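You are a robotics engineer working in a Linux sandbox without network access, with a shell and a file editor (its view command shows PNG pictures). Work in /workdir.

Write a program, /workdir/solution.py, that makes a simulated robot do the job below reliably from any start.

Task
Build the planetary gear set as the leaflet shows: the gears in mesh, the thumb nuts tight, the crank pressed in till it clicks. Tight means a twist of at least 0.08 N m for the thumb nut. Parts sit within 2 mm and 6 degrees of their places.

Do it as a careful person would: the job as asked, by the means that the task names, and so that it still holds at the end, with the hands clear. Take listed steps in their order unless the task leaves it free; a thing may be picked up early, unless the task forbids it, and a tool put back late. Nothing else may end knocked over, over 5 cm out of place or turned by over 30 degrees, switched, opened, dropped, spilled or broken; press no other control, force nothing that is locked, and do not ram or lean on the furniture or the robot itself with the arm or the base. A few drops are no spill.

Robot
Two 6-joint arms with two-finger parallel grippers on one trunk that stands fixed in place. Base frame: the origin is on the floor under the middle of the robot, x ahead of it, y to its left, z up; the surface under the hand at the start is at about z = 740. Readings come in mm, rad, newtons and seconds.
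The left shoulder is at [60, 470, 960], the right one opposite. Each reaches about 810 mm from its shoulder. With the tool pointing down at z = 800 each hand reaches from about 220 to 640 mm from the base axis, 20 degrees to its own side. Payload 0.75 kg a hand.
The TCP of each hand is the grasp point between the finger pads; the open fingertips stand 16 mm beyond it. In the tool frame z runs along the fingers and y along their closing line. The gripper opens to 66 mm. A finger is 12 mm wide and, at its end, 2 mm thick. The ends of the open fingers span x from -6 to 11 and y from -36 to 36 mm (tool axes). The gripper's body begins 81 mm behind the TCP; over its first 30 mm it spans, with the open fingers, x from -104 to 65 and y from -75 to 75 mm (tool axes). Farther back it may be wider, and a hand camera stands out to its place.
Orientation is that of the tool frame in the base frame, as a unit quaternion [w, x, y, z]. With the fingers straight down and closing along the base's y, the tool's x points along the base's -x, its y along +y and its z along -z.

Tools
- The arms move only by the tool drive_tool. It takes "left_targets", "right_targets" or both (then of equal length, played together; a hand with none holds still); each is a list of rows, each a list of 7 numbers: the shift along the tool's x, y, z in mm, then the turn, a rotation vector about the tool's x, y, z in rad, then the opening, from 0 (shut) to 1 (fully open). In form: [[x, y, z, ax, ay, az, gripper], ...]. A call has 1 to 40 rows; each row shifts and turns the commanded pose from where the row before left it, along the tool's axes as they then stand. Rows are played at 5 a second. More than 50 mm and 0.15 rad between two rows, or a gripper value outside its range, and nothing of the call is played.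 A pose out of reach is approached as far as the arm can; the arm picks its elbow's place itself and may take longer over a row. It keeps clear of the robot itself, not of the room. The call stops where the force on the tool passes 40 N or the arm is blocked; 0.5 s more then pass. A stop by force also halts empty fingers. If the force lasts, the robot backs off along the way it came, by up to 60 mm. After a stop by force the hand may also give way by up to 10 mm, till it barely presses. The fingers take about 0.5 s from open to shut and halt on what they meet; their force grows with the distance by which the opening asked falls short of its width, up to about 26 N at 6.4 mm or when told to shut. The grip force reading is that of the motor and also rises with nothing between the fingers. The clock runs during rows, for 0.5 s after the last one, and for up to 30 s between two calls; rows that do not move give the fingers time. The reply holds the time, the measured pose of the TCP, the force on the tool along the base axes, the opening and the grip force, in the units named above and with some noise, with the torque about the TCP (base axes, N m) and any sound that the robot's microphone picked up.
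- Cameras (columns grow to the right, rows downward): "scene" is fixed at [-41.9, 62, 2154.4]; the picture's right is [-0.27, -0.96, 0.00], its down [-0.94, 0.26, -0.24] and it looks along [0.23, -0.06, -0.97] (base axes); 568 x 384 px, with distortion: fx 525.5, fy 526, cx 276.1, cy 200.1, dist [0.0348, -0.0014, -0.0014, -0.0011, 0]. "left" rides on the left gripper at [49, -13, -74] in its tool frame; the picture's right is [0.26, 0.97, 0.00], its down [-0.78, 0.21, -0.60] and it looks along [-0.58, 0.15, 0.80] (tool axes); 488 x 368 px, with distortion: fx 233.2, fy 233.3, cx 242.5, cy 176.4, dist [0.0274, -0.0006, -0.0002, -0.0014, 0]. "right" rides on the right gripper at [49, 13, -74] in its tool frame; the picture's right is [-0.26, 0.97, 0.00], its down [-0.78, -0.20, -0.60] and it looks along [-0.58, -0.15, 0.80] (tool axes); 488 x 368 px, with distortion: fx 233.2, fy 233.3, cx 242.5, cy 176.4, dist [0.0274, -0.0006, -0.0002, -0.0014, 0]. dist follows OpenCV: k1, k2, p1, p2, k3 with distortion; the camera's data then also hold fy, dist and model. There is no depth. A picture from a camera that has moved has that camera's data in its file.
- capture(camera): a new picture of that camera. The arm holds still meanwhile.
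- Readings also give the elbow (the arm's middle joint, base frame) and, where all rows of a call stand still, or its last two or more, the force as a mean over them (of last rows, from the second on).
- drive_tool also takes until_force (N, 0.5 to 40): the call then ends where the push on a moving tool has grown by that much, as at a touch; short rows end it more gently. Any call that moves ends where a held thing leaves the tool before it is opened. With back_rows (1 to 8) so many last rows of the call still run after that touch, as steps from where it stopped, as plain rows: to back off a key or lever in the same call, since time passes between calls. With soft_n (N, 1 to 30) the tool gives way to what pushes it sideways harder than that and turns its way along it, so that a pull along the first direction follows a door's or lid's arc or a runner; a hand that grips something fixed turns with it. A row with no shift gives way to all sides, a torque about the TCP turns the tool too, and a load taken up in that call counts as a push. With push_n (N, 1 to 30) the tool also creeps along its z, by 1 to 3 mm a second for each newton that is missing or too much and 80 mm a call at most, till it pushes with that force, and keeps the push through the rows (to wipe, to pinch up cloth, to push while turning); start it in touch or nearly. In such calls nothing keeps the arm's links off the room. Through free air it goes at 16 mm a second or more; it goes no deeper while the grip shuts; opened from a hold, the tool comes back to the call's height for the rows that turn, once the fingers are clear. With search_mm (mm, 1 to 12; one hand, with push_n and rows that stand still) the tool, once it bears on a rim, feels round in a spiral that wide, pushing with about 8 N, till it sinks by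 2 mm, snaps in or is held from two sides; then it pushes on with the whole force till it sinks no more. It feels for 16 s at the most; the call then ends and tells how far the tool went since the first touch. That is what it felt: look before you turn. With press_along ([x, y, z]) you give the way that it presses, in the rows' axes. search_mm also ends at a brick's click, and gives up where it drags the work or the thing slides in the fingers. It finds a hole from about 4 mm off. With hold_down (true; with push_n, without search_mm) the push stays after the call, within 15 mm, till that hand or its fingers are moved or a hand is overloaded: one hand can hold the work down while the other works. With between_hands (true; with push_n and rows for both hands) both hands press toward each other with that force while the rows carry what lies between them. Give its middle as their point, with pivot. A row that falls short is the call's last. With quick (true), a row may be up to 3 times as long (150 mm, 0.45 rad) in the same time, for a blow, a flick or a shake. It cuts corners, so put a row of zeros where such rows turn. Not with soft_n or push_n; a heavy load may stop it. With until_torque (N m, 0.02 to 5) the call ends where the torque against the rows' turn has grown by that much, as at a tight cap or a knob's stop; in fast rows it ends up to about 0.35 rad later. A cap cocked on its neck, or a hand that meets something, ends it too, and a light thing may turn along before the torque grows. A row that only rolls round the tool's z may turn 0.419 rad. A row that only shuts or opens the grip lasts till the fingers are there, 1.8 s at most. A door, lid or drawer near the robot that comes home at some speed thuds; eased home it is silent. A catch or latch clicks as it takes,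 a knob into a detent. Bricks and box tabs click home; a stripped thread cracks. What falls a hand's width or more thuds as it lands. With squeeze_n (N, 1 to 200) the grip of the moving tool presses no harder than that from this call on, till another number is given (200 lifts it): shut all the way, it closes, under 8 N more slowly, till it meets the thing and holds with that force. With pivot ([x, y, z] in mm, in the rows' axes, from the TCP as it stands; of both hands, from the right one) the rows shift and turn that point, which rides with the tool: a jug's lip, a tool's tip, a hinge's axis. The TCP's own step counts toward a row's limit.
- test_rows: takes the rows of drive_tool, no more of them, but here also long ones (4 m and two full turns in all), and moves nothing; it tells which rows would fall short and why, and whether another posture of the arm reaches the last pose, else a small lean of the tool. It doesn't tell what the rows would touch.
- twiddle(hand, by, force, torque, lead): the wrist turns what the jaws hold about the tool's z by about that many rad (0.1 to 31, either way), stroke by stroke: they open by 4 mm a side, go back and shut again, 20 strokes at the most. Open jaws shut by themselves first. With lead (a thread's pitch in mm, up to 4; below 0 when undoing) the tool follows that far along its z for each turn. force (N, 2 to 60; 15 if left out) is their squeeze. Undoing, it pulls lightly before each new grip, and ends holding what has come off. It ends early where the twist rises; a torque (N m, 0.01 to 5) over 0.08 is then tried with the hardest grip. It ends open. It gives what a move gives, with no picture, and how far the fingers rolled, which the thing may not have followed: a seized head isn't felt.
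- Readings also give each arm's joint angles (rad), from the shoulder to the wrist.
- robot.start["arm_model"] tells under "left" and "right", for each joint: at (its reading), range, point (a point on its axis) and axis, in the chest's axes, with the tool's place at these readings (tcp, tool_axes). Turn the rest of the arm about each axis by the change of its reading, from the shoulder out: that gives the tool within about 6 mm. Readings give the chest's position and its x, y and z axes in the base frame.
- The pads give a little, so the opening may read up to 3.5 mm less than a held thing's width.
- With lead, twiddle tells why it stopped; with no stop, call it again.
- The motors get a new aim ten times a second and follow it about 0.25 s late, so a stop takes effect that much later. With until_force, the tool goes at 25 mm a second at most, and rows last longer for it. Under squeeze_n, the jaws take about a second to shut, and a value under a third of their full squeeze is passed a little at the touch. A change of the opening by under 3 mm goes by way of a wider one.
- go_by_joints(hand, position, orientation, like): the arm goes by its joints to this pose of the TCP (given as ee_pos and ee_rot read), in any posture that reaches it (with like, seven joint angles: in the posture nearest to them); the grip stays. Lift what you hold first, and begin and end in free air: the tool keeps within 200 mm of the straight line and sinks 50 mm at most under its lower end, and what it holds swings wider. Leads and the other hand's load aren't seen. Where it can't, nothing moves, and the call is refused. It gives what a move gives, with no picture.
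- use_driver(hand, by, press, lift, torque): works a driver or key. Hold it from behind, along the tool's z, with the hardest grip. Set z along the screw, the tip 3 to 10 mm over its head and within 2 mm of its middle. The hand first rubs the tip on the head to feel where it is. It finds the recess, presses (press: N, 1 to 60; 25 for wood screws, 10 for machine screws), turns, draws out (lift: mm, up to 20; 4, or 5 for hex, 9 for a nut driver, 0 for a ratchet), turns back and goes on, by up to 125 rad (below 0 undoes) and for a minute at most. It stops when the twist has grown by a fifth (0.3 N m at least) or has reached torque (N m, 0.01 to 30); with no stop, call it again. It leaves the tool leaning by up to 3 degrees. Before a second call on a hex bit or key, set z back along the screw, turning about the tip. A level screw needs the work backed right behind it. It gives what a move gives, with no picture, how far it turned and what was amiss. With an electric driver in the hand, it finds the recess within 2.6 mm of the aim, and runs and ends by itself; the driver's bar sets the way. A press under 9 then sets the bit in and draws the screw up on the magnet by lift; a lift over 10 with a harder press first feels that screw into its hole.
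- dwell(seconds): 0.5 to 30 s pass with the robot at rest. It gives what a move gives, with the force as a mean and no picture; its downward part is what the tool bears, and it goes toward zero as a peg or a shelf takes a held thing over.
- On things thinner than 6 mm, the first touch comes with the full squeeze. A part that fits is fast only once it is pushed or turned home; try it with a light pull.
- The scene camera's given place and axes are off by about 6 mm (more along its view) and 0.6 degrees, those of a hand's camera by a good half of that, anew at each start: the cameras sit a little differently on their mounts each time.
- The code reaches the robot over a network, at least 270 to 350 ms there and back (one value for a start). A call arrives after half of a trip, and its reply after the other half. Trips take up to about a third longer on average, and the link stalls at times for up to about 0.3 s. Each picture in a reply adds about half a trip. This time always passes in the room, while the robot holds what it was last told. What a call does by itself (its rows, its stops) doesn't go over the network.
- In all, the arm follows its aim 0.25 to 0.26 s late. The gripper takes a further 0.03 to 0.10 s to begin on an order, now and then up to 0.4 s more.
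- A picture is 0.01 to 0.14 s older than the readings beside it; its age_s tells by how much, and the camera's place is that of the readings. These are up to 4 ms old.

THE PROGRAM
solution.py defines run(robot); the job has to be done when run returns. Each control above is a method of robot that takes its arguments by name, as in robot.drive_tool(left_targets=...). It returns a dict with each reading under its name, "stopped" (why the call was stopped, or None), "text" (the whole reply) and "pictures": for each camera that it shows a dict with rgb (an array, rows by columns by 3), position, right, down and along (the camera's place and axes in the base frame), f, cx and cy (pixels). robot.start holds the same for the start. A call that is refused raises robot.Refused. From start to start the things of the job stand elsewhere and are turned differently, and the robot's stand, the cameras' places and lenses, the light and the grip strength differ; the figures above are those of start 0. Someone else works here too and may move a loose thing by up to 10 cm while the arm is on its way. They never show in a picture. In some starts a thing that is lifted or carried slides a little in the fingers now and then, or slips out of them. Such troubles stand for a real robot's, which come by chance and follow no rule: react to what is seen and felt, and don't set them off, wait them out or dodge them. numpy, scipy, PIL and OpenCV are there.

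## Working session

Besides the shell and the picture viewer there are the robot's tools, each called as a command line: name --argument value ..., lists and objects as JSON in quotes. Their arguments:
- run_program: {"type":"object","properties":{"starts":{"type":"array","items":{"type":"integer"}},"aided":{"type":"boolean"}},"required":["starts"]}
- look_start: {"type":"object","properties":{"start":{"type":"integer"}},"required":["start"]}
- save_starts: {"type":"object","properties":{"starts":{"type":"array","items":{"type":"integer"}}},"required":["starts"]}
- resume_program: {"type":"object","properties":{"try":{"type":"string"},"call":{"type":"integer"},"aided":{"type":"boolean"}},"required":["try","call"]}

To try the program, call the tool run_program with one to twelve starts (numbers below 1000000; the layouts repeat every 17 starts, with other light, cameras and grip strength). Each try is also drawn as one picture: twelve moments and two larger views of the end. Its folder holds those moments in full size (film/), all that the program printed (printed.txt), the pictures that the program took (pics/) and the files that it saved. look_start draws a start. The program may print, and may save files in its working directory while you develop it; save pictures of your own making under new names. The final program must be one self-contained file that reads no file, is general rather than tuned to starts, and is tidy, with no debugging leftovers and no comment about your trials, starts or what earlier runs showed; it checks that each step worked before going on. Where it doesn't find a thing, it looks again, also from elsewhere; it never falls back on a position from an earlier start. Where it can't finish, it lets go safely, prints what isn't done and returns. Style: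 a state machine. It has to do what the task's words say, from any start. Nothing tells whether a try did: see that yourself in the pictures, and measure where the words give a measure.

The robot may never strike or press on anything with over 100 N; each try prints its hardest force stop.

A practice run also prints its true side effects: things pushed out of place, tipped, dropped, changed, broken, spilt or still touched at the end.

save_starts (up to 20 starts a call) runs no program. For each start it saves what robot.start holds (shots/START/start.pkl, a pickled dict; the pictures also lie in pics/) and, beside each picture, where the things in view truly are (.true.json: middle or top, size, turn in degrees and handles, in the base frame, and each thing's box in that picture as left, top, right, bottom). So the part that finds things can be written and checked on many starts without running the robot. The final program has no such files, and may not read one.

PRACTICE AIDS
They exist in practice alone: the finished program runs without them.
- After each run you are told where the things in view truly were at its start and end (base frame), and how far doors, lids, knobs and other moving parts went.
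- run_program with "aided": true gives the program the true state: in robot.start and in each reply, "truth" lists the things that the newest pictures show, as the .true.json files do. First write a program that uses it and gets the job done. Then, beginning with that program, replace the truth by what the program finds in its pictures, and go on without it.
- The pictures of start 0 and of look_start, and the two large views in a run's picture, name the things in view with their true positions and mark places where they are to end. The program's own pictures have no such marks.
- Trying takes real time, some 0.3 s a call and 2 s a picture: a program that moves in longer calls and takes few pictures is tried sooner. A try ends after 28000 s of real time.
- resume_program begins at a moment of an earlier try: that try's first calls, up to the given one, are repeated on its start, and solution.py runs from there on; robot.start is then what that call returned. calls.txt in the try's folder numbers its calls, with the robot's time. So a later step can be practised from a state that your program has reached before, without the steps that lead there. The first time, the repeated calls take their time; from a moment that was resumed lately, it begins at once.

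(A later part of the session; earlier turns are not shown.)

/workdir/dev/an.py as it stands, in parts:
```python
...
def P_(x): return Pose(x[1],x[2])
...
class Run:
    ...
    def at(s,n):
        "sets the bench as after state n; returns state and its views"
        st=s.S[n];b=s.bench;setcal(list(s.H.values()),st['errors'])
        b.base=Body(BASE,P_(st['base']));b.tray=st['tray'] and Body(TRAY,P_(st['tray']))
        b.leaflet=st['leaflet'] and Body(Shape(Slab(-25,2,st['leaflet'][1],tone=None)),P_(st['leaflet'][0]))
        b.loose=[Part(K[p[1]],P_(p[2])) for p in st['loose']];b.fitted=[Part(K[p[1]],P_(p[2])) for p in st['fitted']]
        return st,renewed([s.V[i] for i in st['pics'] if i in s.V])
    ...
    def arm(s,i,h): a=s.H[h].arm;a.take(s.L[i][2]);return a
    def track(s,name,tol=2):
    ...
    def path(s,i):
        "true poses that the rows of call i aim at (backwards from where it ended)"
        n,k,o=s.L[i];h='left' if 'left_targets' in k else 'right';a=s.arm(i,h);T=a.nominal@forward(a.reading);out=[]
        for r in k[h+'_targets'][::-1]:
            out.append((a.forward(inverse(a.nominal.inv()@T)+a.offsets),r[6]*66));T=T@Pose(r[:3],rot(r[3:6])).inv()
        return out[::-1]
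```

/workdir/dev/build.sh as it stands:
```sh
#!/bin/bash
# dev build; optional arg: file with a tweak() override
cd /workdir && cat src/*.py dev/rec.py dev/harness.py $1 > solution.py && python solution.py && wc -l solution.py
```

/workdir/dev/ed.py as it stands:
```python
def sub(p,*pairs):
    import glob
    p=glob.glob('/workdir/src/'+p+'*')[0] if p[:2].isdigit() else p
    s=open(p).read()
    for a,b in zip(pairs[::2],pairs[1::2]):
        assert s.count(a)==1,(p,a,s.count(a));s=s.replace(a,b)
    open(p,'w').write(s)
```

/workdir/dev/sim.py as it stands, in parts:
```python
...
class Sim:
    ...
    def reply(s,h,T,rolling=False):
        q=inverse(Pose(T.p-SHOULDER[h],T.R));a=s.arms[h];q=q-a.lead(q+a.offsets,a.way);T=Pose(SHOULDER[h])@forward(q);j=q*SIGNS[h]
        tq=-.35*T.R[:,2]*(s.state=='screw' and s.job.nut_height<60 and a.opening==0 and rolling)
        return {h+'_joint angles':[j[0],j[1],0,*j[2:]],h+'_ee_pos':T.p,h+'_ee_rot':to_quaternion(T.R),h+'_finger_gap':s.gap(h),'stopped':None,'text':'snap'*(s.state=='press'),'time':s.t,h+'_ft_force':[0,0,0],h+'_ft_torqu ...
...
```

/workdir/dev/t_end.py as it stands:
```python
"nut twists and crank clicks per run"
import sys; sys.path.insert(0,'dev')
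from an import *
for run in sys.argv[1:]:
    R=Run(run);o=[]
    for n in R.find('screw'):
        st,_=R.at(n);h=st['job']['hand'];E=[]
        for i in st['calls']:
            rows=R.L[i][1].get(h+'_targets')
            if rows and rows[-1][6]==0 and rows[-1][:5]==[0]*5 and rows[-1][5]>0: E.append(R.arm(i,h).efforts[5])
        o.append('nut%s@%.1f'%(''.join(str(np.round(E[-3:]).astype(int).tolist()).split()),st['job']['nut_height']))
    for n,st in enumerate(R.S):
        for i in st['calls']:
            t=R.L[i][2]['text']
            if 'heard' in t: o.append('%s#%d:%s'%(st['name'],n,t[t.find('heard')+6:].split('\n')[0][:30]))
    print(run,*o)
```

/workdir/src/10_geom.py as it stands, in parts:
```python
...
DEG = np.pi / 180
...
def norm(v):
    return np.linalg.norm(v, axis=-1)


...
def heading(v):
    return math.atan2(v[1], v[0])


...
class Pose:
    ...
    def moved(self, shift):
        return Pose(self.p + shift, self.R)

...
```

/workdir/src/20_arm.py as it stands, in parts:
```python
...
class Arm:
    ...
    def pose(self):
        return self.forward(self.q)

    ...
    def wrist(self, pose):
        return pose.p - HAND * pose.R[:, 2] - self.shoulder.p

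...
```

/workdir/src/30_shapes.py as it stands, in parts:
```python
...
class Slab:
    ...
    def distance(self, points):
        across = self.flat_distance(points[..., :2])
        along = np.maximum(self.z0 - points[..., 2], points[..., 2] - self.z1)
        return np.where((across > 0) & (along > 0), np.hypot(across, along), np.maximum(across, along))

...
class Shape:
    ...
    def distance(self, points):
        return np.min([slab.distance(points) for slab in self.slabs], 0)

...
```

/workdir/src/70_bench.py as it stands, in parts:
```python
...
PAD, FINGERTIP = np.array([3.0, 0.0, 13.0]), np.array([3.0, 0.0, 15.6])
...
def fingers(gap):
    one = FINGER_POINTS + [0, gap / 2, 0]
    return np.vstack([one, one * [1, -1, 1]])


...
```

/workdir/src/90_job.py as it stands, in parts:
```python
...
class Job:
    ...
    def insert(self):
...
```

resume_program --try "020_start61" --call 202 --aided true

```text
start 61: the program ran to its end; ended at 457 s after 24 calls; force stops 0; side effects: none; picture: runs/021_start61/film.png
truly, at the start (base frame, mm): gear set base middle [488.0, 24.0, 775.0], turned 97.0 degrees; ball bearing middle [383.0, 301.0, 756.0], turned -89.0 degrees; ball bearing middle [383.0, 256.0, 756.0], turned -89.0 degrees; ball bearing middle [384.0, 211.0, 756.0], turned -89.0 degrees; ball bearing middle [384.0, 166.0, 756.0], turned -89.0 degrees; ring gear middle [512.0, -157.0, 747.0], turned 114.0 degrees; planet gear middle [273.0, -358.0, 751.0], turned -134.0 degrees; spacer sleeve middle [327.0, 85.0, 753.0], turned 139.0 degrees; planet gear middle [260.0, -99.0, 751.0], turned 4.0 degrees; spacer sleeve middle [561.0, 151.0, 753.0], turned -106.0 degrees; planet gear middle [423.0, -354.0, 751.0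], turned 107.0 degrees; spacer sleeve middle [334.0, -57.0, 753.0], turned 167.0 degrees; guide roller middle [285.0, 320.0, 750.0], turned -159.0 degrees; guide roller middle [404.0, 363.0, 750.0], turned 34.0 degrees; guide roller middle [482.0, 398.0, 750.0], turned 172.0 degrees; sun gear middle [265.0, 202.0, 763.0], turned 169.0 degrees
truly, at the end (base frame, mm): gear set base middle [394.0, 42.0, 775.0], turned 93.0 degrees; ball bearing middle [394.0, 42.0, 755.0], turned 4.0 degrees; ball bearing middle [407.0, 69.0, 762.0], turned -102.0 degrees; ball bearing middle [410.0, 17.0, 762.0], turned -102.0 degrees; ball bearing middle [364.0, 41.0, 762.0], turned -101.0 degrees; ring gear middle [393.0, 42.0, 763.0], turned 65.0 degrees; planet gear middle [273.0, -358.0, 751.0], turned -134.0 degrees; spacer sleeve middle [292.0, 120.0, 753.0], turned 140.0 degrees; planet gear middle [260.0, -99.0, 751.0], turned 4.0 degrees; spacer sleeve middle [561.0, 151.0, 753.0], turned -106.0 degrees; planet gear middle [423.0, -354.0, 751.0], turned 107.0 degrees; spacer sleeve middle [334.0, -57.0, 753.0], turned 167.0 degrees; guide roller middle [285.0, 320.0, 750.0], turned -159.0 degrees; guide roller middle [404.0, 363.0, 750.0], turned 34.0 degrees; guide roller middle [482.0, 398.0, 750.0], turned 172.0 degrees; sun gear middle [265.0, 202.0, 763.0], turned 169.0 degrees
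ring done [0.19639391 0.07593025] 2
```

```bash
cd /workdir && python dev/brief.py 021_start61:0-12 && cat > /tmp/t3.py <<'E'
import sys; sys.path.insert(0,'dev')
from an import *
R=Run(sys.argv[1])
for n,st in enumerate(R.S):
    if st['name'] not in('inspect','nudge','examine') or st['job']['part'][1]!='ring gear': continue
    st,V=R.at(n);h=st['job']['hand']
    print(n,st['name'],h,st['job']['slope']/DEG)
    for v in V:
        print([(t['name'][:4],t['centre'],t.get('tilt')) for t in v.picture['truth'] if t['name'] in('ring gear','gear set base')],R.bench.base.pose.p)
    if st['name']=='nudge':
        for i in st['calls']:
            a=R.arm(i,h);p=a.pose(FINGERTIP)-R.bench.base.pose.p;print('   ',p.round(1),'r%.1f'%norm(p[:2]),'%.0f'%(heading(p)/DEG),'d%.1f'%R.bench.fitted[-1].distance(a.pose(fingers(0))).min(),a.reply[h+'_ft_force'])
E
python /tmp/t3.py 021_start61
```

```text
021_start61 0:inspect(402s b0.88 site0.81@-0.1) 1:nudge(27s) 2:inspect(2s b0.91 site0.78@0.2) 3:nudge(16s) 4:inspect(2s b0.91 site0.71@-0.8) 5:tick_off(0s) 6:finish(7s)
0 inspect right [1.81 0.08]
[('gear', [394.0, 42.0, 775.0], 0), ('ring', [393.0, 42.0, 765.0], 2)] [395.79  42.15 738.66]
1 nudge left [1.81 0.08]
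    [-129.3  458.2  227.4] r476.1 106 d464.4 [1.4, 0.6, -0.1]
    [-129.3  458.2  227.4] r476.1 106 d464.4 [0.5, 0.9, 0.8]
    [-73.4  -2.   49.3] r73.4 -178 d23.1 [0.8, -2.2, 3.3]
    [-72.9  -2.2  24.4] r72.9 -178 d8.1 [-1.7, 0.9, 3.2]
    [-71.9  -2.1  24.1] r71.9 -178 d7.1 [-6.2, 8.1, 1.5]
    [-62.7  -1.8  24.8] r62.7 -178 d0.5 [-5.3, 9.0, 1.7]
    [-71.3  -2.1  25.1] r71.3 -178 d7.1 [6.8, -10.1, -4.3]
    [-15.3  19.8  66.3] r25.0 128 d41.0 [0.9, -1.5, 3.5]
2 inspect left [ 1.41 -0.87]
[('gear', [394.0, 42.0, 775.0], 0), ('ring', [393.0, 42.0, 765.0], 2)] [397.53  43.2  739.98]
3 nudge left [ 1.41 -0.87]
    [-61.2  40.8  49.9] r73.5 146 d22.5 [0.7, -0.6, 2.2]
    [-61.9  38.1  25.8] r72.7 148 d7.6 [1.5, -1.5, 2.5]
    [-53.7  33.   25.1] r63.1 148 d0.2 [-6.6, 7.3, 3.0]
    [-61.   38.7  25. ] r72.3 148 d6.8 [7.4, -8.8, -4.2]
    [-12.7  20.3  66.3] r24.0 122 d40.6 [0.8, -1.8, 3.6]
4 inspect left [0.2  0.08]
[('gear', [394.0, 42.0, 775.0], 0), ('ring', [393.0, 42.0, 763.0], 0)] [397.31  43.92 739.55]
```

```bash
cd /workdir && python - <<'E'
import sys; sys.path.insert(0,'dev')
from ed import sub
sub('90','for push in (0, 5, 10))','for push in (0, 6, 12))','tool.moved(10 * way), 8','tool.moved(12 * way), 8')
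E
sed -i 's/^RESUMED=.*/RESUMED=(12,13,14,15,16,21)/' dev/sim.py; bash dev/build.sh
```

```text
2166 solution.py
```

run_program --starts '[65,66,67,68,69,70,73,74]' --aided true

```text
start 65: the program ran to its end; ended at 640 s after 330 calls; force stops 1, the hardest at 41 N; side effects: none; picture: runs/022_start65/film.png
truly, at the start (base frame, mm): gear set base middle [395.0, -52.0, 775.0], turned -89.0 degrees; ball bearing middle [393.0, 258.0, 756.0], turned -93.0 degrees; ball bearing middle [391.0, 213.0, 756.0], turned -93.0 degrees; ball bearing middle [389.0, 169.0, 756.0], turned -93.0 degrees; ball bearing middle [387.0, 124.0, 756.0], turned -93.0 degrees; ring gear middle [467.0, -248.0, 747.0], turned -78.0 degrees; planet gear middle [215.0, -294.0, 751.0], turned -174.0 degrees; spacer sleeve middle [584.0, 229.0, 753.0], turned -64.0 degrees; planet gear middle [578.0, -219.0, 751.0], turned -15.0 degrees; spacer sleeve middle [496.0, 115.0, 759.0], turned -36.0 degrees; planet gear middle [320.0, -306.0, 751.0], turned -169.0 degrees; spacer sleeve middle [606.0, 55.0, 753.0], turned 6.0 degrees; guide roller middle [537.0, -6.0, 750.0], turned 73.0 degrees; guide roller middle [404.0, 64.0, 750.0], turned -107.0 degrees; guide roller middle [285.0, 161.0, 750.0], turned 11.0 degrees; sun gear middle [285.0, 94.0, 763.0], turned 114.0 degrees
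truly, at the end (base frame, mm): gear set base middle [395.0, -52.0, 775.0], turned -89.0 degrees; ball bearing middle [395.0, -52.0, 755.0], turned -47.0 degrees; ball bearing middle [381.0, -79.0, 762.0], turned 177.0 degrees; ball bearing middle [379.0, -27.0, 762.0], turned -106.0 degrees; ball bearing middle [425.0, -52.0, 762.0], turned -41.0 degrees; ring gear middle [395.0, -53.0, 763.0], turned -85.0 degrees; planet gear middle [381.0, -79.0, 769.0], turned -158.0 degrees; spacer sleeve middle [584.0, 229.0, 753.0], turned -64.0 degrees; planet gear middle [425.0, -52.0, 769.0], turned 21.0 degrees; spacer sleeve middle [496.0, 115.0, 759.0], turned -36.0 degrees; planet gear middle [379.0, -27.0, 769.0], turned -78.0 degrees; spacer sleeve middle [606.0, 55.0, 753.0], turned 6.0 degrees; guide roller middle [430.0, -109.0, 770.0], turned 120.0 degrees; guide roller middle [426.0, 5.0, 770.0], turned -118.0 degrees; guide roller middle [329.0, -54.0, 770.0], turned 10.0 degrees; spider plate middle [549.0, -394.0, 744.0], turned 148.0 degrees
Stopped in grasp: out of reach
Stopped in approach: out of reach
Stopped in grasp: out of reach
Stopped in approach: out of reach
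Stopped in approach: out of reach
Stopped in grasp: out of reach
Stopped in grasp: stopped in row 9 (right hand): the force on the tool passed its limit 
Not fitted: 1 x sun gear
Not fitted: 3 x spacer sleeve
Not fitted: 1 x spider plate
Not fitted: 3 x thumb nut
Not fitted: 1 x crank

start 66: the program ran to its end; ended at 1490 s after 746 calls; force stops 0; side effects: none; picture: runs/022_start66/film.png
truly, at the start (base frame, mm): gear set base middle [423.0, 28.0, 775.0], turned -178.0 degrees; ball bearing middle [411.0, 286.0, 756.0], turned -88.0 degrees; ball bearing middle [412.0, 241.0, 756.0], turned -88.0 degrees; ball bearing middle [414.0, 196.0, 756.0], turned -88.0 degrees; ball bearing middle [415.0, 151.0, 756.0], turned -88.0 degrees; ring gear middle [517.0, -157.0, 747.0], turned -77.0 degrees; planet gear middle [229.0, -321.0, 751.0], turned -48.0 degrees; spacer sleeve middle [467.0, 184.0, 759.0], turned 97.0 degrees; planet gear middle [350.0, -365.0, 751.0], turned -3.0 degrees; spacer sleeve middle [360.0, 135.0, 753.0], turned 11.0 degrees; planet gear middle [472.0, -312.0, 751.0], turned 78.0 degrees; spacer sleeve middle [290.0, 330.0, 753.0], turned -14.0 degrees; guide roller middle [514.0, 382.0, 750.0], turned 147.0 degrees; guide roller middle [218.0, 307.0, 750.0], turned -29.0 degrees; guide roller middle [601.0, 185.0, 750.0], turned -1.0 degrees; sun gear middle [317.0, 209.0, 763.0], turned -104.0 degrees
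truly, at the end (base frame, mm): gear set base middle [391.0, -38.0, 775.0], turned -168.0 degrees; ring gear middle [392.0, -38.0, 763.0], turned -27.0 degrees; planet gear middle [397.0, -68.0, 769.0], turned -66.0 degrees; planet gear middle [363.0, -28.0, 769.0], turned 51.0 degrees; planet gear middle [413.0, -17.0, 769.0], turned 141.0 degrees; guide roller middle [377.0, 26.0, 770.0], turned 142.0 degrees; guide roller middle [453.0, -58.0, 770.0], turned 68.0 degrees; guide roller middle [343.0, -82.0, 770.0], turned -32.0 degrees; spider plate middle [392.0, -46.0, 795.0], turned -168.0 degrees; thumb nut middle [397.0, -67.0, 807.0], turned 102.0 degrees; thumb nut middle [363.0, -29.0, 807.0], turned 48.0 degrees; thumb nut middle [413.0, -18.0, 807.0], turned 14.0 degrees; crank middle [375.0, -52.0, 818.0], turned -139.0 degrees; peg board middle [462.0, 220.0, 764.0], turned -88.0 degrees

start 67: the program ran to its end; ended at 1643 s after 883 calls; force stops 0; side effects: none; picture: runs/022_start67/film.png
truly, at the start (base frame, mm): gear set base middle [603.0, 52.0, 775.0], turned -78.0 degrees; ball bearing middle [568.0, 355.0, 756.0], turned -83.0 degrees; ball bearing middle [573.0, 310.0, 756.0], turned -83.0 degrees; ball bearing middle [579.0, 265.0, 756.0], turned -83.0 degrees; ball bearing middle [584.0, 221.0, 756.0], turned -83.0 degrees; ring gear middle [611.0, -150.0, 747.0], turned -149.0 degrees; planet gear middle [359.0, 50.0, 751.0], turned -162.0 degrees; spacer sleeve middle [670.0, 230.0, 759.0], turned -6.0 degrees; planet gear middle [498.0, -372.0, 751.0], turned -124.0 degrees; spacer sleeve middle [371.0, 272.0, 753.0], turned 55.0 degrees; planet gear middle [318.0, -217.0, 751.0], turned 9.0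 degrees; spacer sleeve middle [399.0, 238.0, 753.0], turned 24.0 degrees; guide roller middle [412.0, -8.0, 750.0], turned -108.0 degrees; guide roller middle [462.0, 213.0, 750.0], turned -135.0 degrees; guide roller middle [446.0, 436.0, 750.0], turned -116.0 degrees; sun gear middle [476.0, 279.0, 763.0], turned -48.0 degrees
truly, at the end (base frame, mm): gear set base middle [390.0, 44.0, 775.0], turned -82.0 degrees; ball bearing middle [390.0, 44.0, 755.0], turned -153.0 degrees; ring gear middle [391.0, 44.0, 763.0], turned -138.0 degrees; planet gear middle [372.0, 68.0, 769.0], turned -172.0 degrees; spacer sleeve middle [420.0, 48.0, 778.0], turned -79.0 degrees; planet gear middle [379.0, 16.0, 769.0], turned -90.0 degrees; planet gear middle [420.0, 48.0, 769.0], turned 108.0 degrees; spacer sleeve middle [372.0, 67.0, 778.0], turned 20.0 degrees; guide roller middle [430.0, -8.0, 770.0], turned -113.0 degrees; guide roller middle [325.0, 35.0, 770.0], turned -161.0 degrees; guide roller middle [415.0, 104.0, 770.0], turned -175.0 degrees; sun gear middle [390.0, 44.0, 776.0], turned -68.0 degrees; spider plate middle [386.0, 50.0, 795.0], turned 38.0 degrees; thumb nut middle [372.0, 68.0, 807.0], turned 44.0 degrees; thumb nut middle [420.0, 48.0, 807.0], turned 18.0 degrees; thumb nut middle [379.0, 16.0, 807.0], turned -19.0 degrees

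start 68: the program ran to its end; ended at 1391 s after 709 calls; force stops 0; side effects: none; picture: runs/022_start68/film.png
truly, at the start (base frame, mm): gear set base middle [459.0, 47.0, 775.0], turned -92.0 degrees; ball bearing middle [404.0, 352.0, 756.0], turned -90.0 degrees; ball bearing middle [404.0, 307.0, 756.0], turned -90.0 degrees; ball bearing middle [404.0, 262.0, 756.0], turned -90.0 degrees; ball bearing middle [404.0, 217.0, 756.0], turned -90.0 degrees; ring gear middle [465.0, -135.0, 747.0], turned -62.0 degrees; planet gear middle [614.0, -241.0, 751.0], turned -119.0 degrees; spacer sleeve middle [568.0, 167.0, 753.0], turned -58.0 degrees; planet gear middle [326.0, -108.0, 751.0], turned -80.0 degrees; spacer sleeve middle [321.0, 135.0, 753.0], turned -133.0 degrees; planet gear middle [373.0, -341.0, 751.0], turned 29.0 degrees; spacer sleeve middle [288.0, 22.0, 753.0], turned -159.0 degrees; guide roller middle [226.0, 308.0, 750.0], turned -117.0 degrees; guide roller middle [290.0, 408.0, 750.0], turned 167.0 degrees; guide roller middle [439.0, 443.0, 750.0], turned 20.0 degrees; sun gear middle [242.0, 227.0, 763.0], turned -119.0 degrees
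truly, at the end (base frame, mm): gear set base middle [391.0, 41.0, 775.0], turned -87.0 degrees; ball bearing middle [391.0, 41.0, 755.0], turned -72.0 degrees; ring gear middle [391.0, 41.0, 763.0], turned -20.0 degrees; planet gear middle [421.0, 42.0, 769.0], turned -68.0 degrees; planet gear middle [374.0, 66.0, 769.0], turned -126.0 degrees; spacer sleeve middle [420.0, 43.0, 778.0], turned -113.0 degrees; planet gear middle [378.0, 14.0, 769.0], turned 72.0 degrees; spacer sleeve middle [375.0, 66.0, 778.0], turned -110.0 degrees; guide roller middle [427.0, -14.0, 770.0], turned -6.0 degrees; guide roller middle [326.0, 37.0, 770.0], turned 124.0 degrees; guide roller middle [420.0, 99.0, 770.0], turned -17.0 degrees; sun gear middle [391.0, 40.0, 776.0], turned -55.0 degrees; spider plate middle [387.0, 47.0, 795.0], turned 33.0 degrees; thumb nut middle [374.0, 66.0, 807.0], turned -119.0 degrees; thumb nut middle [421.0, 43.0, 807.0], turned -146.0 degrees; thumb nut middle [377.0, 14.0, 807.0], turned -62.0 degrees

start 69: the program ran to its end; ended at 1532 s after 815 calls; force stops 0; side effects: none; picture: runs/022_start69/film.png
truly, at the start (base frame, mm): gear set base middle [479.0, 29.0, 775.0], turned -84.0 degrees; ball bearing middle [452.0, 364.0, 756.0], turned -92.0 degrees; ball bearing middle [451.0, 319.0, 756.0], turned -92.0 degrees; ball bearing middle [450.0, 274.0, 756.0], turned -92.0 degrees; ball bearing middle [449.0, 229.0, 756.0], turned -92.0 degrees; ring gear middle [508.0, -142.0, 747.0], turned -100.0 degrees; planet gear middle [377.0, -165.0, 751.0], turned 174.0 degrees; spacer sleeve middle [413.0, 152.0, 753.0], turned 75.0 degrees; planet gear middle [288.0, -126.0, 751.0], turned 96.0 degrees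; spacer sleeve middle [630.0, 144.0, 753.0], turned 4.0 degrees; planet gear middle [616.0, 2.0, 751.0], turned -78.0 degrees; spacer sleeve middle [285.0, 298.0, 753.0], turned -4.0 degrees; guide roller middle [393.0, 422.0, 750.0], turned 169.0 degrees; guide roller middle [615.0, 317.0, 750.0], turned -72.0 degrees; guide roller middle [389.0, 242.0, 750.0], turned 170.0 degrees; sun gear middle [292.0, 143.0, 763.0], turned 109.0 degrees
truly, at the end (base frame, mm): gear set base middle [399.0, -47.0, 775.0], turned -101.0 degrees; ring gear middle [399.0, -47.0, 763.0], turned -105.0 degrees; planet gear middle [390.0, -19.0, 769.0], turned -150.0 degrees; planet gear middle [379.0, -70.0, 769.0], turned 67.0 degrees; planet gear middle [429.0, -53.0, 769.0], turned -133.0 degrees; guide roller middle [421.0, -109.0, 770.0], turned -44.0 degrees; guide roller middle [335.0, -35.0, 770.0], turned -83.0 degrees; guide roller middle [443.0, 2.0, 770.0], turned -141.0 degrees; sun gear middle [400.0, -47.0, 776.0], turned -174.0 degrees; spider plate middle [407.0, -49.0, 795.0], turned -101.0 degrees; thumb nut middle [380.0, -70.0, 807.0], turned -139.0 degrees; thumb nut middle [429.0, -53.0, 807.0], turned 85.0 degrees; thumb nut middle [390.0, -19.0, 807.0], turned 13.0 degrees; crank middle [386.0, -32.0, 818.0], turned 134.0 degrees; peg board middle [500.0, 295.0, 764.0], turned -92.0 degrees

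start 70: the program ran to its end; ended at 1581 s after 790 calls; force stops 0; side effects: none; picture: runs/022_start70/film.png
truly, at the start (base frame, mm): gear set base middle [534.0, 91.0, 775.0], turned -85.0 degrees; ball bearing middle [504.0, 402.0, 756.0], turned -90.0 degrees; ball bearing middle [504.0, 357.0, 756.0], turned -90.0 degrees; ball bearing middle [504.0, 313.0, 756.0], turned -92.0 degrees; ball bearing middle [504.0, 268.0, 756.0], turned -90.0 degrees; ring gear middle [622.0, -101.0, 747.0], turned -116.0 degrees; planet gear middle [427.0, 269.0, 751.0], turned 20.0 degrees; spacer sleeve middle [669.0, 210.0, 753.0], turned 54.0 degrees; planet gear middle [524.0, -247.0, 751.0], turned 67.0 degrees; spacer sleeve middle [680.0, 130.0, 753.0], turned -133.0 degrees; planet gear middle [459.0, -52.0, 751.0], turned 25.0 degrees; spacer sleeve middle [551.0, 370.0, 759.0], turned 104.0 degrees; guide roller middle [352.0, 162.0, 750.0], turned -170.0 degrees; guide roller middle [391.0, -20.0, 750.0], turned 7.0 degrees; guide roller middle [398.0, 354.0, 750.0], turned -5.0 degrees; sun gear middle [608.0, 214.0, 763.0], turned 48.0 degrees
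truly, at the end (base frame, mm): gear set base middle [393.0, 53.0, 775.0], turned -76.0 degrees; ring gear middle [393.0, 53.0, 763.0], turned -53.0 degrees; planet gear middle [422.0, 60.0, 769.0], turned 4.0 degrees; planet gear middle [385.0, 24.0, 769.0], turned 105.0 degrees; planet gear middle [372.0, 74.0, 769.0], turned 44.0 degrees; guide roller middle [411.0, 116.0, 770.0], turned -176.0 degrees; guide roller middle [438.0, 6.0, 770.0], turned 11.0 degrees; guide roller middle [329.0, 37.0, 770.0], turned -49.0 degrees; sun gear middle [392.0, 54.0, 776.0], turned -16.0 degrees; spider plate middle [400.0, 55.0, 795.0], turned -76.0 degrees; thumb nut middle [372.0, 75.0, 807.0], turned -75.0 degrees; thumb nut middle [422.0, 60.0, 807.0], turned -25.0 degrees; thumb nut middle [384.0, 24.0, 807.0], turned 178.0 degrees; crank middle [382.0, 72.0, 818.0], turned 119.0 degrees; peg board middle [553.0, 335.0, 764.0], turned -90.0 degrees

start 73: the program ran to its end; ended at 1648 s after 777 calls; force stops 0; side effects: none; picture: runs/022_start73/film.png
truly, at the start (base frame, mm): gear set base middle [435.0, 86.0, 775.0], turned -84.0 degrees; ball bearing middle [404.0, 352.0, 756.0], turned -90.0 degrees; ball bearing middle [404.0, 307.0, 756.0], turned -90.0 degrees; ball bearing middle [404.0, 262.0, 756.0], turned -90.0 degrees; ball bearing middle [404.0, 217.0, 756.0], turned -90.0 degrees; ring gear middle [506.0, -115.0, 747.0], turned 60.0 degrees; planet gear middle [291.0, 208.0, 751.0], turned -98.0 degrees; spacer sleeve middle [323.0, 381.0, 753.0], turned 35.0 degrees; planet gear middle [427.0, -298.0, 751.0], turned 50.0 degrees; spacer sleeve middle [594.0, 280.0, 753.0], turned 100.0 degrees; planet gear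 middle [277.0, -215.0, 751.0], turned 36.0 degrees; spacer sleeve middle [250.0, 292.0, 753.0], turned -177.0 degrees; guide roller middle [577.0, 177.0, 750.0], turned 116.0 degrees; guide roller middle [218.0, 384.0, 750.0], turned 86.0 degrees; guide roller middle [451.0, 447.0, 750.0], turned 98.0 degrees; sun gear middle [567.0, 51.0, 763.0], turned -140.0 degrees
truly, at the end (base frame, mm): gear set base middle [390.0, 37.0, 775.0], turned -87.0 degrees; ring gear middle [390.0, 38.0, 763.0], turned 80.0 degrees; planet gear middle [373.0, 62.0, 769.0], turned -124.0 degrees; planet gear middle [376.0, 10.0, 769.0], turned 79.0 degrees; planet gear middle [420.0, 39.0, 769.0], turned -60.0 degrees; guide roller middle [425.0, -18.0, 770.0], turned 88.0 degrees; guide roller middle [419.0, 96.0, 770.0], turned 99.0 degrees; guide roller middle [324.0, 34.0, 770.0], turned 40.0 degrees; spider plate middle [385.0, 44.0, 795.0], turned 33.0 degrees; thumb nut middle [420.0, 39.0, 807.0], turned -118.0 degrees; thumb nut middle [376.0, 10.0, 807.0], turned 115.0 degrees; thumb nut middle [373.0, 62.0, 807.0], turned 161.0 degrees; crank middle [374.0, 51.0, 818.0], turned 139.0 degrees; peg board middle [453.0, 285.0, 764.0], turned -90.0 degrees

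start 74: the program ran to its end; ended at 1341 s after 739 calls; force stops 0; side effects: none; picture: runs/022_start74/film.png
truly, at the start (base frame, mm): gear set base middle [414.0, 2.0, 775.0], turned -87.0 degrees; ball bearing middle [461.0, 281.0, 756.0], turned -76.0 degrees; ball bearing middle [473.0, 238.0, 756.0], turned -76.0 degrees; ball bearing middle [484.0, 194.0, 756.0], turned -76.0 degrees; ball bearing middle [495.0, 151.0, 756.0], turned -76.0 degrees; ring gear middle [483.0, -186.0, 747.0], turned 144.0 degrees; planet gear middle [283.0, -168.0, 751.0], turned -144.0 degrees; spacer sleeve middle [348.0, 376.0, 753.0], turned 40.0 degrees; planet gear middle [250.0, -72.0, 751.0], turned 151.0 degrees; spacer sleeve middle [296.0, 58.0, 753.0], turned -154.0 degrees; planet gear middle [337.0, -278.0, 751.0], turned 16.0 degrees; spacer sleeve middle [392.0, 357.0, 753.0], turned -54.0 degrees; guide roller middle [298.0, 330.0, 750.0], turned 148.0 degrees; guide roller middle [585.0, -2.0, 750.0], turned -152.0 degrees; guide roller middle [243.0, 57.0, 750.0], turned 108.0 degrees; sun gear middle [238.0, 169.0, 763.0], turned -45.0 degrees
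truly, at the end (base frame, mm): gear set base middle [395.0, -41.0, 775.0], turned -88.0 degrees; ring gear middle [395.0, -42.0, 763.0], turned 125.0 degrees; planet gear middle [381.0, -68.0, 769.0], turned -140.0 degrees; planet gear middle [425.0, -40.0, 769.0], turned 138.0 degrees; planet gear middle [379.0, -16.0, 769.0], turned 99.0 degrees; guide roller middle [426.0, 16.0, 770.0], turned -121.0 degrees; guide roller middle [430.0, -97.0, 770.0], turned -69.0 degrees; guide roller middle [330.0, -44.0, 770.0], turned 175.0 degrees; sun gear middle [394.0, -41.0, 776.0], turned 23.0 degrees; spider plate middle [402.0, -41.0, 795.0], turned -88.0 degrees; thumb nut middle [425.0, -40.0, 807.0], turned 162.0 degrees; thumb nut middle [381.0, -68.0, 807.0], turned -137.0 degrees; thumb nut middle [379.0, -16.0, 807.0], turned -103.0 degrees; crank middle [388.0, -22.0, 818.0], turned 107.0 degrees; peg board middle [526.0, 228.0, 764.0], turned -76.0 degrees
```

```bash
cd /workdir; R=$(ls runs | grep ^022); python dev/brief.py $R; python dev/t_end.py $R
```

```text
022_start65 be be be be riw1 ro ro ro pl pl pl LOOK_AROUN#105 su> REapproach#115 REapproach#118 REapproach#122 REapproach#124 GIVE_UP#125 FINISH#126 t640 
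022_start66 SLIDE_BASE#4 SLIDE_BASE#6 bew1 be be be ri ro ro ro pl pl pl LOOK_AROUN#109 su> suw1 sl sl sl sp nu N7 nu N7 nu> nu N7 cr> cr PRESS#210 FINISH#214 t1490 
022_start67 cr> ro> pl> nu> SLIDE_BASE#28 be be bew1 be ri ro ro ro pl plw1 pl su sl sl sl spw1 LOOK_AROUN#176 nu N7 nu> nu N7 nu> nu N7 cr> cr PRESS#232 EXAMINE#234 FINISH#237 t1643 
022_start68 SLIDE_BASE#4 be be be be ri ro row2#65 ro plw2#83 pl plw1 su sl sl sl sp nu N7 nu N7 nu> nu N7 cr> cr PRESS#199 EXAMINE#201 FINISH#204 t1391 
022_start69 SLIDE_BASE#4 be be be be ri ro ro ro pl pl pl su sl sl sl spw1 nu N7 nu> nu N7!#173 EXAMINE#175 RETURN_TO_#176 N1 nu> nu N7 cr> cr PRESS#209 FINISH#213 t1532 
022_start70 ro> nu> nu> SLIDE_BASE#22 bew1 be bew1 be ri EXAMINE#68 NUDGE#69 ro ro ro plw1 pl pl suw1 sl slw1 slw1 sp nuw1 N7 nu> nuw2+5#192 REcarry#193 nu N7 nu> nu N7 cr> cr PRESS#229 FINISH#233 t1581 
022_start73 SLIDE_BASE#4 be be be be ri ro ro ro pl plw1 plw1 su sl EXAMINE#122 sl EXAMINE#132 sl EXAMINE#142 sp nu N7 nu N1!#170 EXAMINE#172 RETURN_TO_#173 N1!#174 EXAMINE#176 RETURN_TO_#177 N0!#178 EXAMINE#180 RETURN_TO_#181 N2!#182 EXAMINE#184 RETURN_TO_#185 N0!#186 EXAMINE#188 RETURN_TO_#189 N1!#190 EXAMINE#192 RETURN_TO_#193 N0!#194 EXAMINE#196 RETURN_TO_#197 N2 nu> nu N7 cr PRESS#224 FINISH#228 t1648 
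022_start74 SLIDE_BASE#4 bew1 be be be ri row1 row1 ro pl pl pl su sl sl slw1 sp nu N7 nu> nuw1 N7 nu> nu N7 cr PRESS#199 FINISH#203 t1340 
022_start65
022_start66 nut[238,258,369]@59.5 nut[248,258,378]@59.5 nut[289,288,458]@59.5 press#210: snap
022_start67 nut[260,219,419]@59.5 nut[305,266,464]@59.4 nut[274,269,447]@59.4 press#232: snap
022_start68 nut[288,254,337]@59.5 nut[291,255,377]@59.5 nut[257,258,400]@59.5 press#199: snap
022_start69 nut[292,244,335]@59.5 nut[296,165,299]@59.4 nut[251,205,416]@59.5 nut[291,265,346]@59.4 press#209: snap
022_start70 nut[172,443,446]@59.5 nut[254,205,337]@59.5 nut[229,194,420]@59.5 press#229: snap
022_start73 nut[256,290,349]@59.5 nut[124]@65.9 nut[85]@65.2 nut[]@65.5 nut[141,121]@63.0 nut[]@62.7 nut[147]@61.4 nut[]@62.0 nut[268,249,434]@60.2 nut[231,246,509]@59.5 press#224: snap
022_start74 nut[277,255,362]@59.5 nut[232,271,400]@59.5 nut[230,230,361]@59.5 press#199: snap
```

View /workdir/runs/022_start65/film.png

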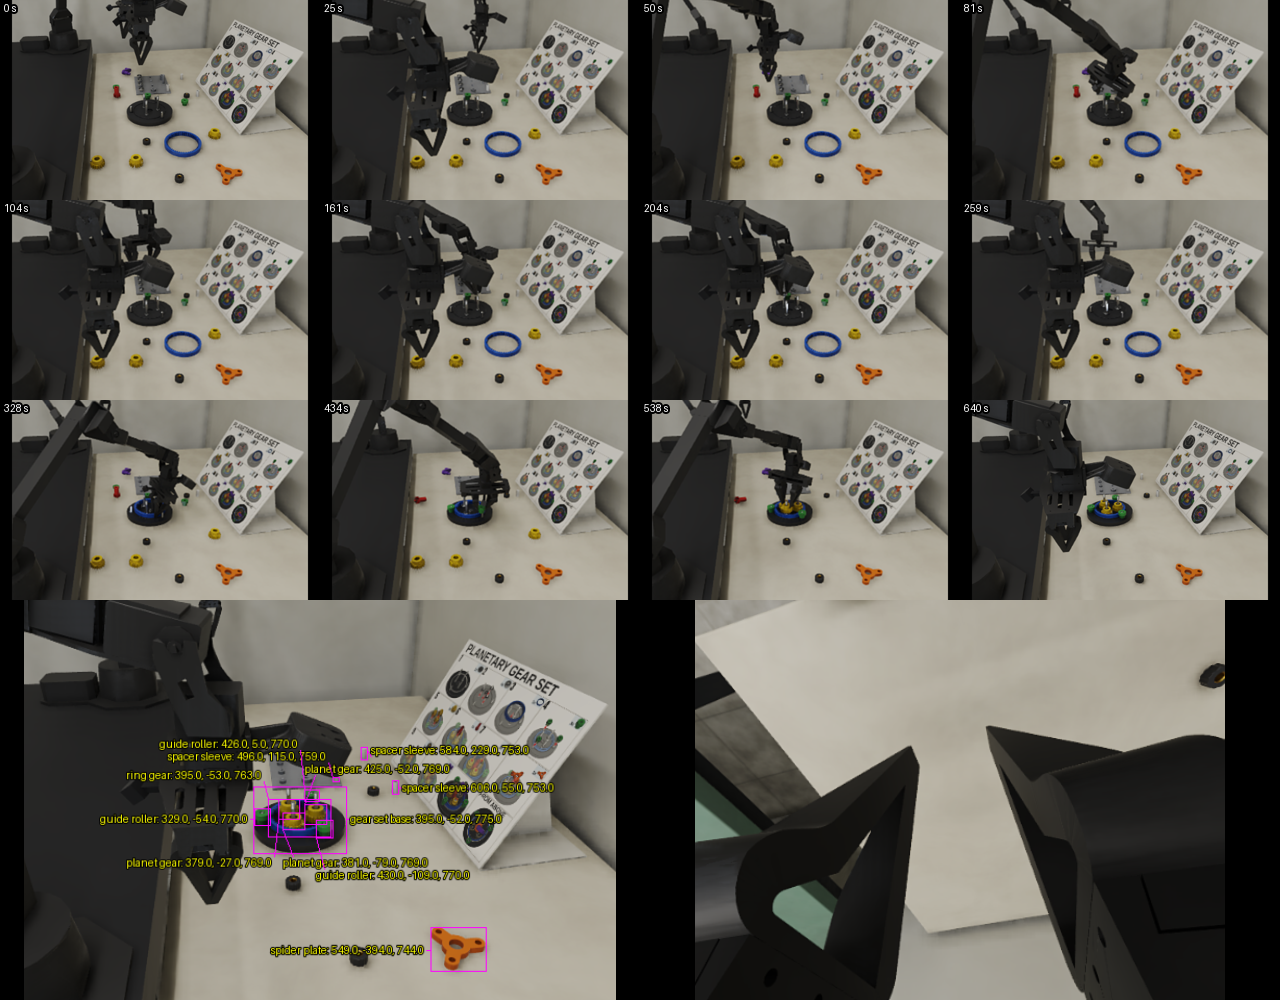

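```bash
cd /workdir && python dev/brief.py 022_start65:44-126 && cat > /tmp/t4.py <<'E'
import sys; sys.path.insert(0,'dev')
from an import *
for r in '022_start65','022_start66':
    R=Run(r);R.track('sun')
R=Run('022_start65')
for n in range(104,126):
    st,V=R.at(n);h=st['job']['hand']
    if not st['calls']: continue
    print(n,st['name'],h,P_(st['job']['part'][2]).p,P_(st['job']['part'][2]).R[:,2])
    for i in st['calls']:
        o=R.L[i][2]
        if 'out of reach' in o['text'] or o['stopped']:
            a=R.arm(i,h);print('    ',R.L[i][0],a.pose.p,a.q,norm(a.wrist(a.pose)).round(),repr(o['text'][:330]))
E
python /tmp/t4.py
```

```text
022_start65 44:sight(0s load0.79 b0.74) 45:insert(14s peck1 rock1 h1.4) 46:release(1s) 47:inspect(3s b0.83 site0.83@-1.1) 48:tick_off(0s) 
49:choose(rol l 0s) 50:approach(12s loc0.79,0.81) 51:grasp(8s) 52:carry(4s) 53:sight(0s load0.79 b0.90) 54:insert(9s peck1 rock0 h-0.1) 55:release(2s) 56:inspect(3s b0.88 site0.90@-0.2) 57:tick_off(0s) 
58:choose(rol l 0s) 59:approach(4s loc0.85) 60:grasp(6s) 61:carry(5s) 62:sight(0s load0.80 b0.88) 63:insert(14s peck1 rock0 h-0.2) 64:release(2s) 65:inspect(3s b0.86 site0.95@-0.0) 66:tick_off(0s) 
67:choose(rol r 0s) 68:approach(13s loc0.91) 69:grasp(8s) 70:carry(5s) 71:sight(0s load0.80 b0.89) 72:insert(12s peck1 rock0 h0.3) 73:release(2s) 74:inspect(3s b0.88 site0.93@-0.2) 75:tick_off(0s) 
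76:choose(pla r 0s) 77:approach(5s loc0.83) 78:grasp(8s) 79:carry(5s) 80:sight(0s load0.85 b0.79) 81:insert(10s peck1 rock0 h-0.3) 82:release(2s) 83:inspect(3s b0.74 site0.76@0.1) 84:tick_off(0s) 
85:choose(pla r 0s) 86:approach(4s loc0.85) 87:grasp(8s) 88:carry(6s) 89:sight(0s load0.88 b0.67) 90:insert(8s peck1 rock0 h-0.7) 91:release(2s) 92:inspect(3s b0.72 site0.73@0.2) 93:tick_off(0s) 
94:choose(pla r 0s) 95:approach(5s loc0.83) 96:grasp(10s) 97:carry(5s) 98:sight(0s load0.85 b0.75) 99:insert(14s peck1 rock0 h-0.4) 100:release(2s) 101:inspect(3s b0.77 site0.92@0.3) 102:tick_off(0s) 
103:choose(sun r 0s) 104:approach(4s loc0.00,0.00) 105:look_around(4s) 
106:choose(sun r 0s) 107:plan_relay(0s) 108:approach(9s loc0.57,0.56) 109:grasp(9s) 110:carry(5s) 111:set_down(6s load0.66) 
112:choose(sun r 0s) 113:approach(10s loc0.84) 114:grasp(3s) 115:approach(4s) 116:approach(5s loc0.82) 117:grasp(3s) 118:approach(4s) 119:approach(2s) 120:approach(4s loc0.83) 121:grasp(3s) 122:approach(5s loc0.78,0.80) 123:grasp(4s) 124:approach(0s) 125:give_up(0s) 126:finish(9s)
sun [285.  94. 763.]#-1-56 [219.  63. 753.]#59-109 [218.  65. 753.]#109-109 [ 260. -120.  765.]#110-111 [ 260. -119.  755.]#111-111 [ 261. -118.  753.]#111-111 [ 264. -118.  752.]#111-126
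sun [317. 209. 763.]#-1-108 [224. 195. 753.]#108-112 [223. 197. 753.]#113-113 [223. 199. 752.]#113-113 [217. 194. 754.]#113-113 [265. -12. 768.]#114-115 [268. -13. 755.]#115-115 [269. -14. 753.]#115-118 [271. -13. 752.]#118-118 [389. -40. 807.]#119-120 [391. -41. 792.]#121-121 [392. -39. 791.]#121-121 [392. -39. 788.]#121-121 [392. -40. 786.]#121-121 [392. -38. 776.]#121-214 [390. -38. 775.]#122-130
104 approach right [292.06  94.42 740.01] [-0. -0.  1.]
105 look_around right [292.06  94.42 740.01] [-0. -0.  1.]
108 approach right [204.7   52.83 757.51] [ 0.9   0.43 -0.06]
109 grasp right [204.7   52.83 757.51] [ 0.9   0.43 -0.06]
110 carry right [204.7   52.83 757.51] [ 0.9   0.43 -0.06]
111 set_down right [ 269.4  -141.08  755.77] [ 0.    0.99 -0.15]
113 approach right [ 274.23 -139.35  756.75] [-0.04  0.99 -0.16]
114 grasp right [ 274.23 -139.35  756.75] [-0.04  0.99 -0.16]
     drive_tool [276.93 -91.2  784.23] [ 1.25  1.06  1.   -0.48  1.81  2.93] 557.0 'time: 598.0\nleft_ee_pos: [266.7, 506.3, 982.7]\nleft_ee_rot: [0.002, 0.0, 0.999, 0.04]\nleft_ft_force: [0.1, -0.6, 0.6]\nleft_ft_torque: [0.0, -0.02, -0.03]\nleft_finger_gap: 30.6\nleft_grip_force: 0.1\nleft_joint angles: [-0.098, -0.473, 0.0, 2.288, -0.082, 1.318, -0.079]\nleft_elbow: [-23.0, 462.1, 1254.1]\nright_ee_pos: [279.2, -98.5'
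115 approach right [ 274.23 -139.35  756.75] [-0.04  0.99 -0.16]
     drive_tool [259.63 -83.28 811.23] [ 1.29  1.06  0.95 -0.48  1.93  2.81] 564.0 'time: 601.8\nleft_ee_pos: [266.7, 506.3, 982.7]\nleft_ee_rot: [0.002, 0.0, 0.999, 0.04]\nleft_ft_force: [0.0, -0.1, 0.0]\nleft_ft_torque: [-0.01, -0.01, 0.0]\nleft_finger_gap: 30.6\nleft_grip_force: 0.1\nleft_joint angles: [-0.098, -0.473, 0.0, 2.288, -0.082, 1.318, -0.079]\nleft_elbow: [-23.0, 462.1, 1254.1]\nright_ee_pos: [261.3, -90.1'
116 approach right [ 273.63 -139.71  756.82] [-0.04  0.99 -0.16]
117 grasp right [ 273.63 -139.71  756.82] [-0.04  0.99 -0.16]
     drive_tool [276.2  -94.31 783.84] [ 1.25  1.06  1.02 -0.47  1.81  2.93] 556.0 'time: 609.8\nleft_ee_pos: [266.7, 506.3, 982.7]\nleft_ee_rot: [0.002, 0.0, 0.999, 0.04]\nleft_ft_force: [-0.4, 0.5, 0.0]\nleft_ft_torque: [0.01, 0.01, -0.03]\nleft_finger_gap: 30.6\nleft_grip_force: 0.0\nleft_joint angles: [-0.098, -0.473, 0.0, 2.288, -0.082, 1.318, -0.079]\nleft_elbow: [-23.0, 462.1, 1254.1]\nright_ee_pos: [278.5, -101.'
118 approach right [ 273.63 -139.71  756.82] [-0.04  0.99 -0.16]
     drive_tool [258.8  -80.62 810.66] [ 1.29  1.06  0.93 -0.48  1.93  2.8 ] 566.0 'time: 613.6\nleft_ee_pos: [266.7, 506.3, 982.7]\nleft_ee_rot: [0.002, 0.0, 0.999, 0.04]\nleft_ft_force: [0.3, 0.0, 0.8]\nleft_ft_torque: [-0.02, 0.01, 0.01]\nleft_finger_gap: 30.6\nleft_grip_force: 0.0\nleft_joint angles: [-0.098, -0.473, 0.0, 2.288, -0.082, 1.318, -0.079]\nleft_elbow: [-23.0, 462.1, 1254.1]\nright_ee_pos: [260.5, -87.5,'
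119 approach right [ 273.63 -139.71  756.82] [-0.04  0.99 -0.16]
     drive_tool [256.55 -88.31 871.88] [ 1.28  1.    0.89 -0.51  2.11  2.68] 570.0 'time: 615.7\nleft_ee_pos: [266.7, 506.3, 982.7]\nleft_ee_rot: [0.002, 0.0, 0.999, 0.04]\nleft_ft_force: [0.0, -0.5, 0.0]\nleft_ft_torque: [0.0, 0.01, 0.01]\nleft_finger_gap: 30.6\nleft_grip_force: 0.1\nleft_joint angles: [-0.098, -0.473, 0.0, 2.288, -0.082, 1.318, -0.079]\nleft_elbow: [-23.0, 462.1, 1254.1]\nright_ee_pos: [256.5, -94.3, '
120 approach right [ 273.42 -139.41  756.43] [-0.04  0.99 -0.15]
121 grasp right [ 273.42 -139.41  756.43] [-0.04  0.99 -0.15]
     drive_tool [265.69 -77.99 808.15] [ 1.28  1.01  1.   -0.46  1.82  2.91] 557.0 'time: 622.9\nleft_ee_pos: [266.7, 506.3, 982.7]\nleft_ee_rot: [0.002, 0.0, 0.999, 0.04]\nleft_ft_force: [0.7, -0.2, -0.1]\nleft_ft_torque: [0.0, -0.03, -0.02]\nleft_finger_gap: 30.6\nleft_grip_force: 0.1\nleft_joint angles: [-0.098, -0.473, 0.0, 2.288, -0.082, 1.318, -0.079]\nleft_elbow: [-23.0, 462.1, 1254.1]\nright_ee_pos: [268.0, -86.'
122 approach right [ 273.38 -140.25  756.74] [-0.04  0.99 -0.15]
123 grasp right [ 273.38 -140.25  756.74] [-0.04  0.99 -0.15]
     drive_tool [265.05 -88.67 809.48] [ 1.27  1.01  1.02 -0.46  1.86  2.85] 556.0 'time: 631.5\nleft_ee_pos: [266.7, 506.3, 982.7]\nleft_ee_rot: [0.002, 0.0, 0.999, 0.04]\nleft_ft_force: [0.1, -0.8, -0.5]\nleft_ft_torque: [-0.03, -0.01, 0.0]\nleft_finger_gap: 30.6\nleft_grip_force: 0.1\nleft_joint angles: [-0.098, -0.473, 0.0, 2.288, -0.082, 1.318, -0.079]\nleft_elbow: [-23.0, 462.1, 1254.1]\nright_ee_pos: [267.2, -96.'
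```

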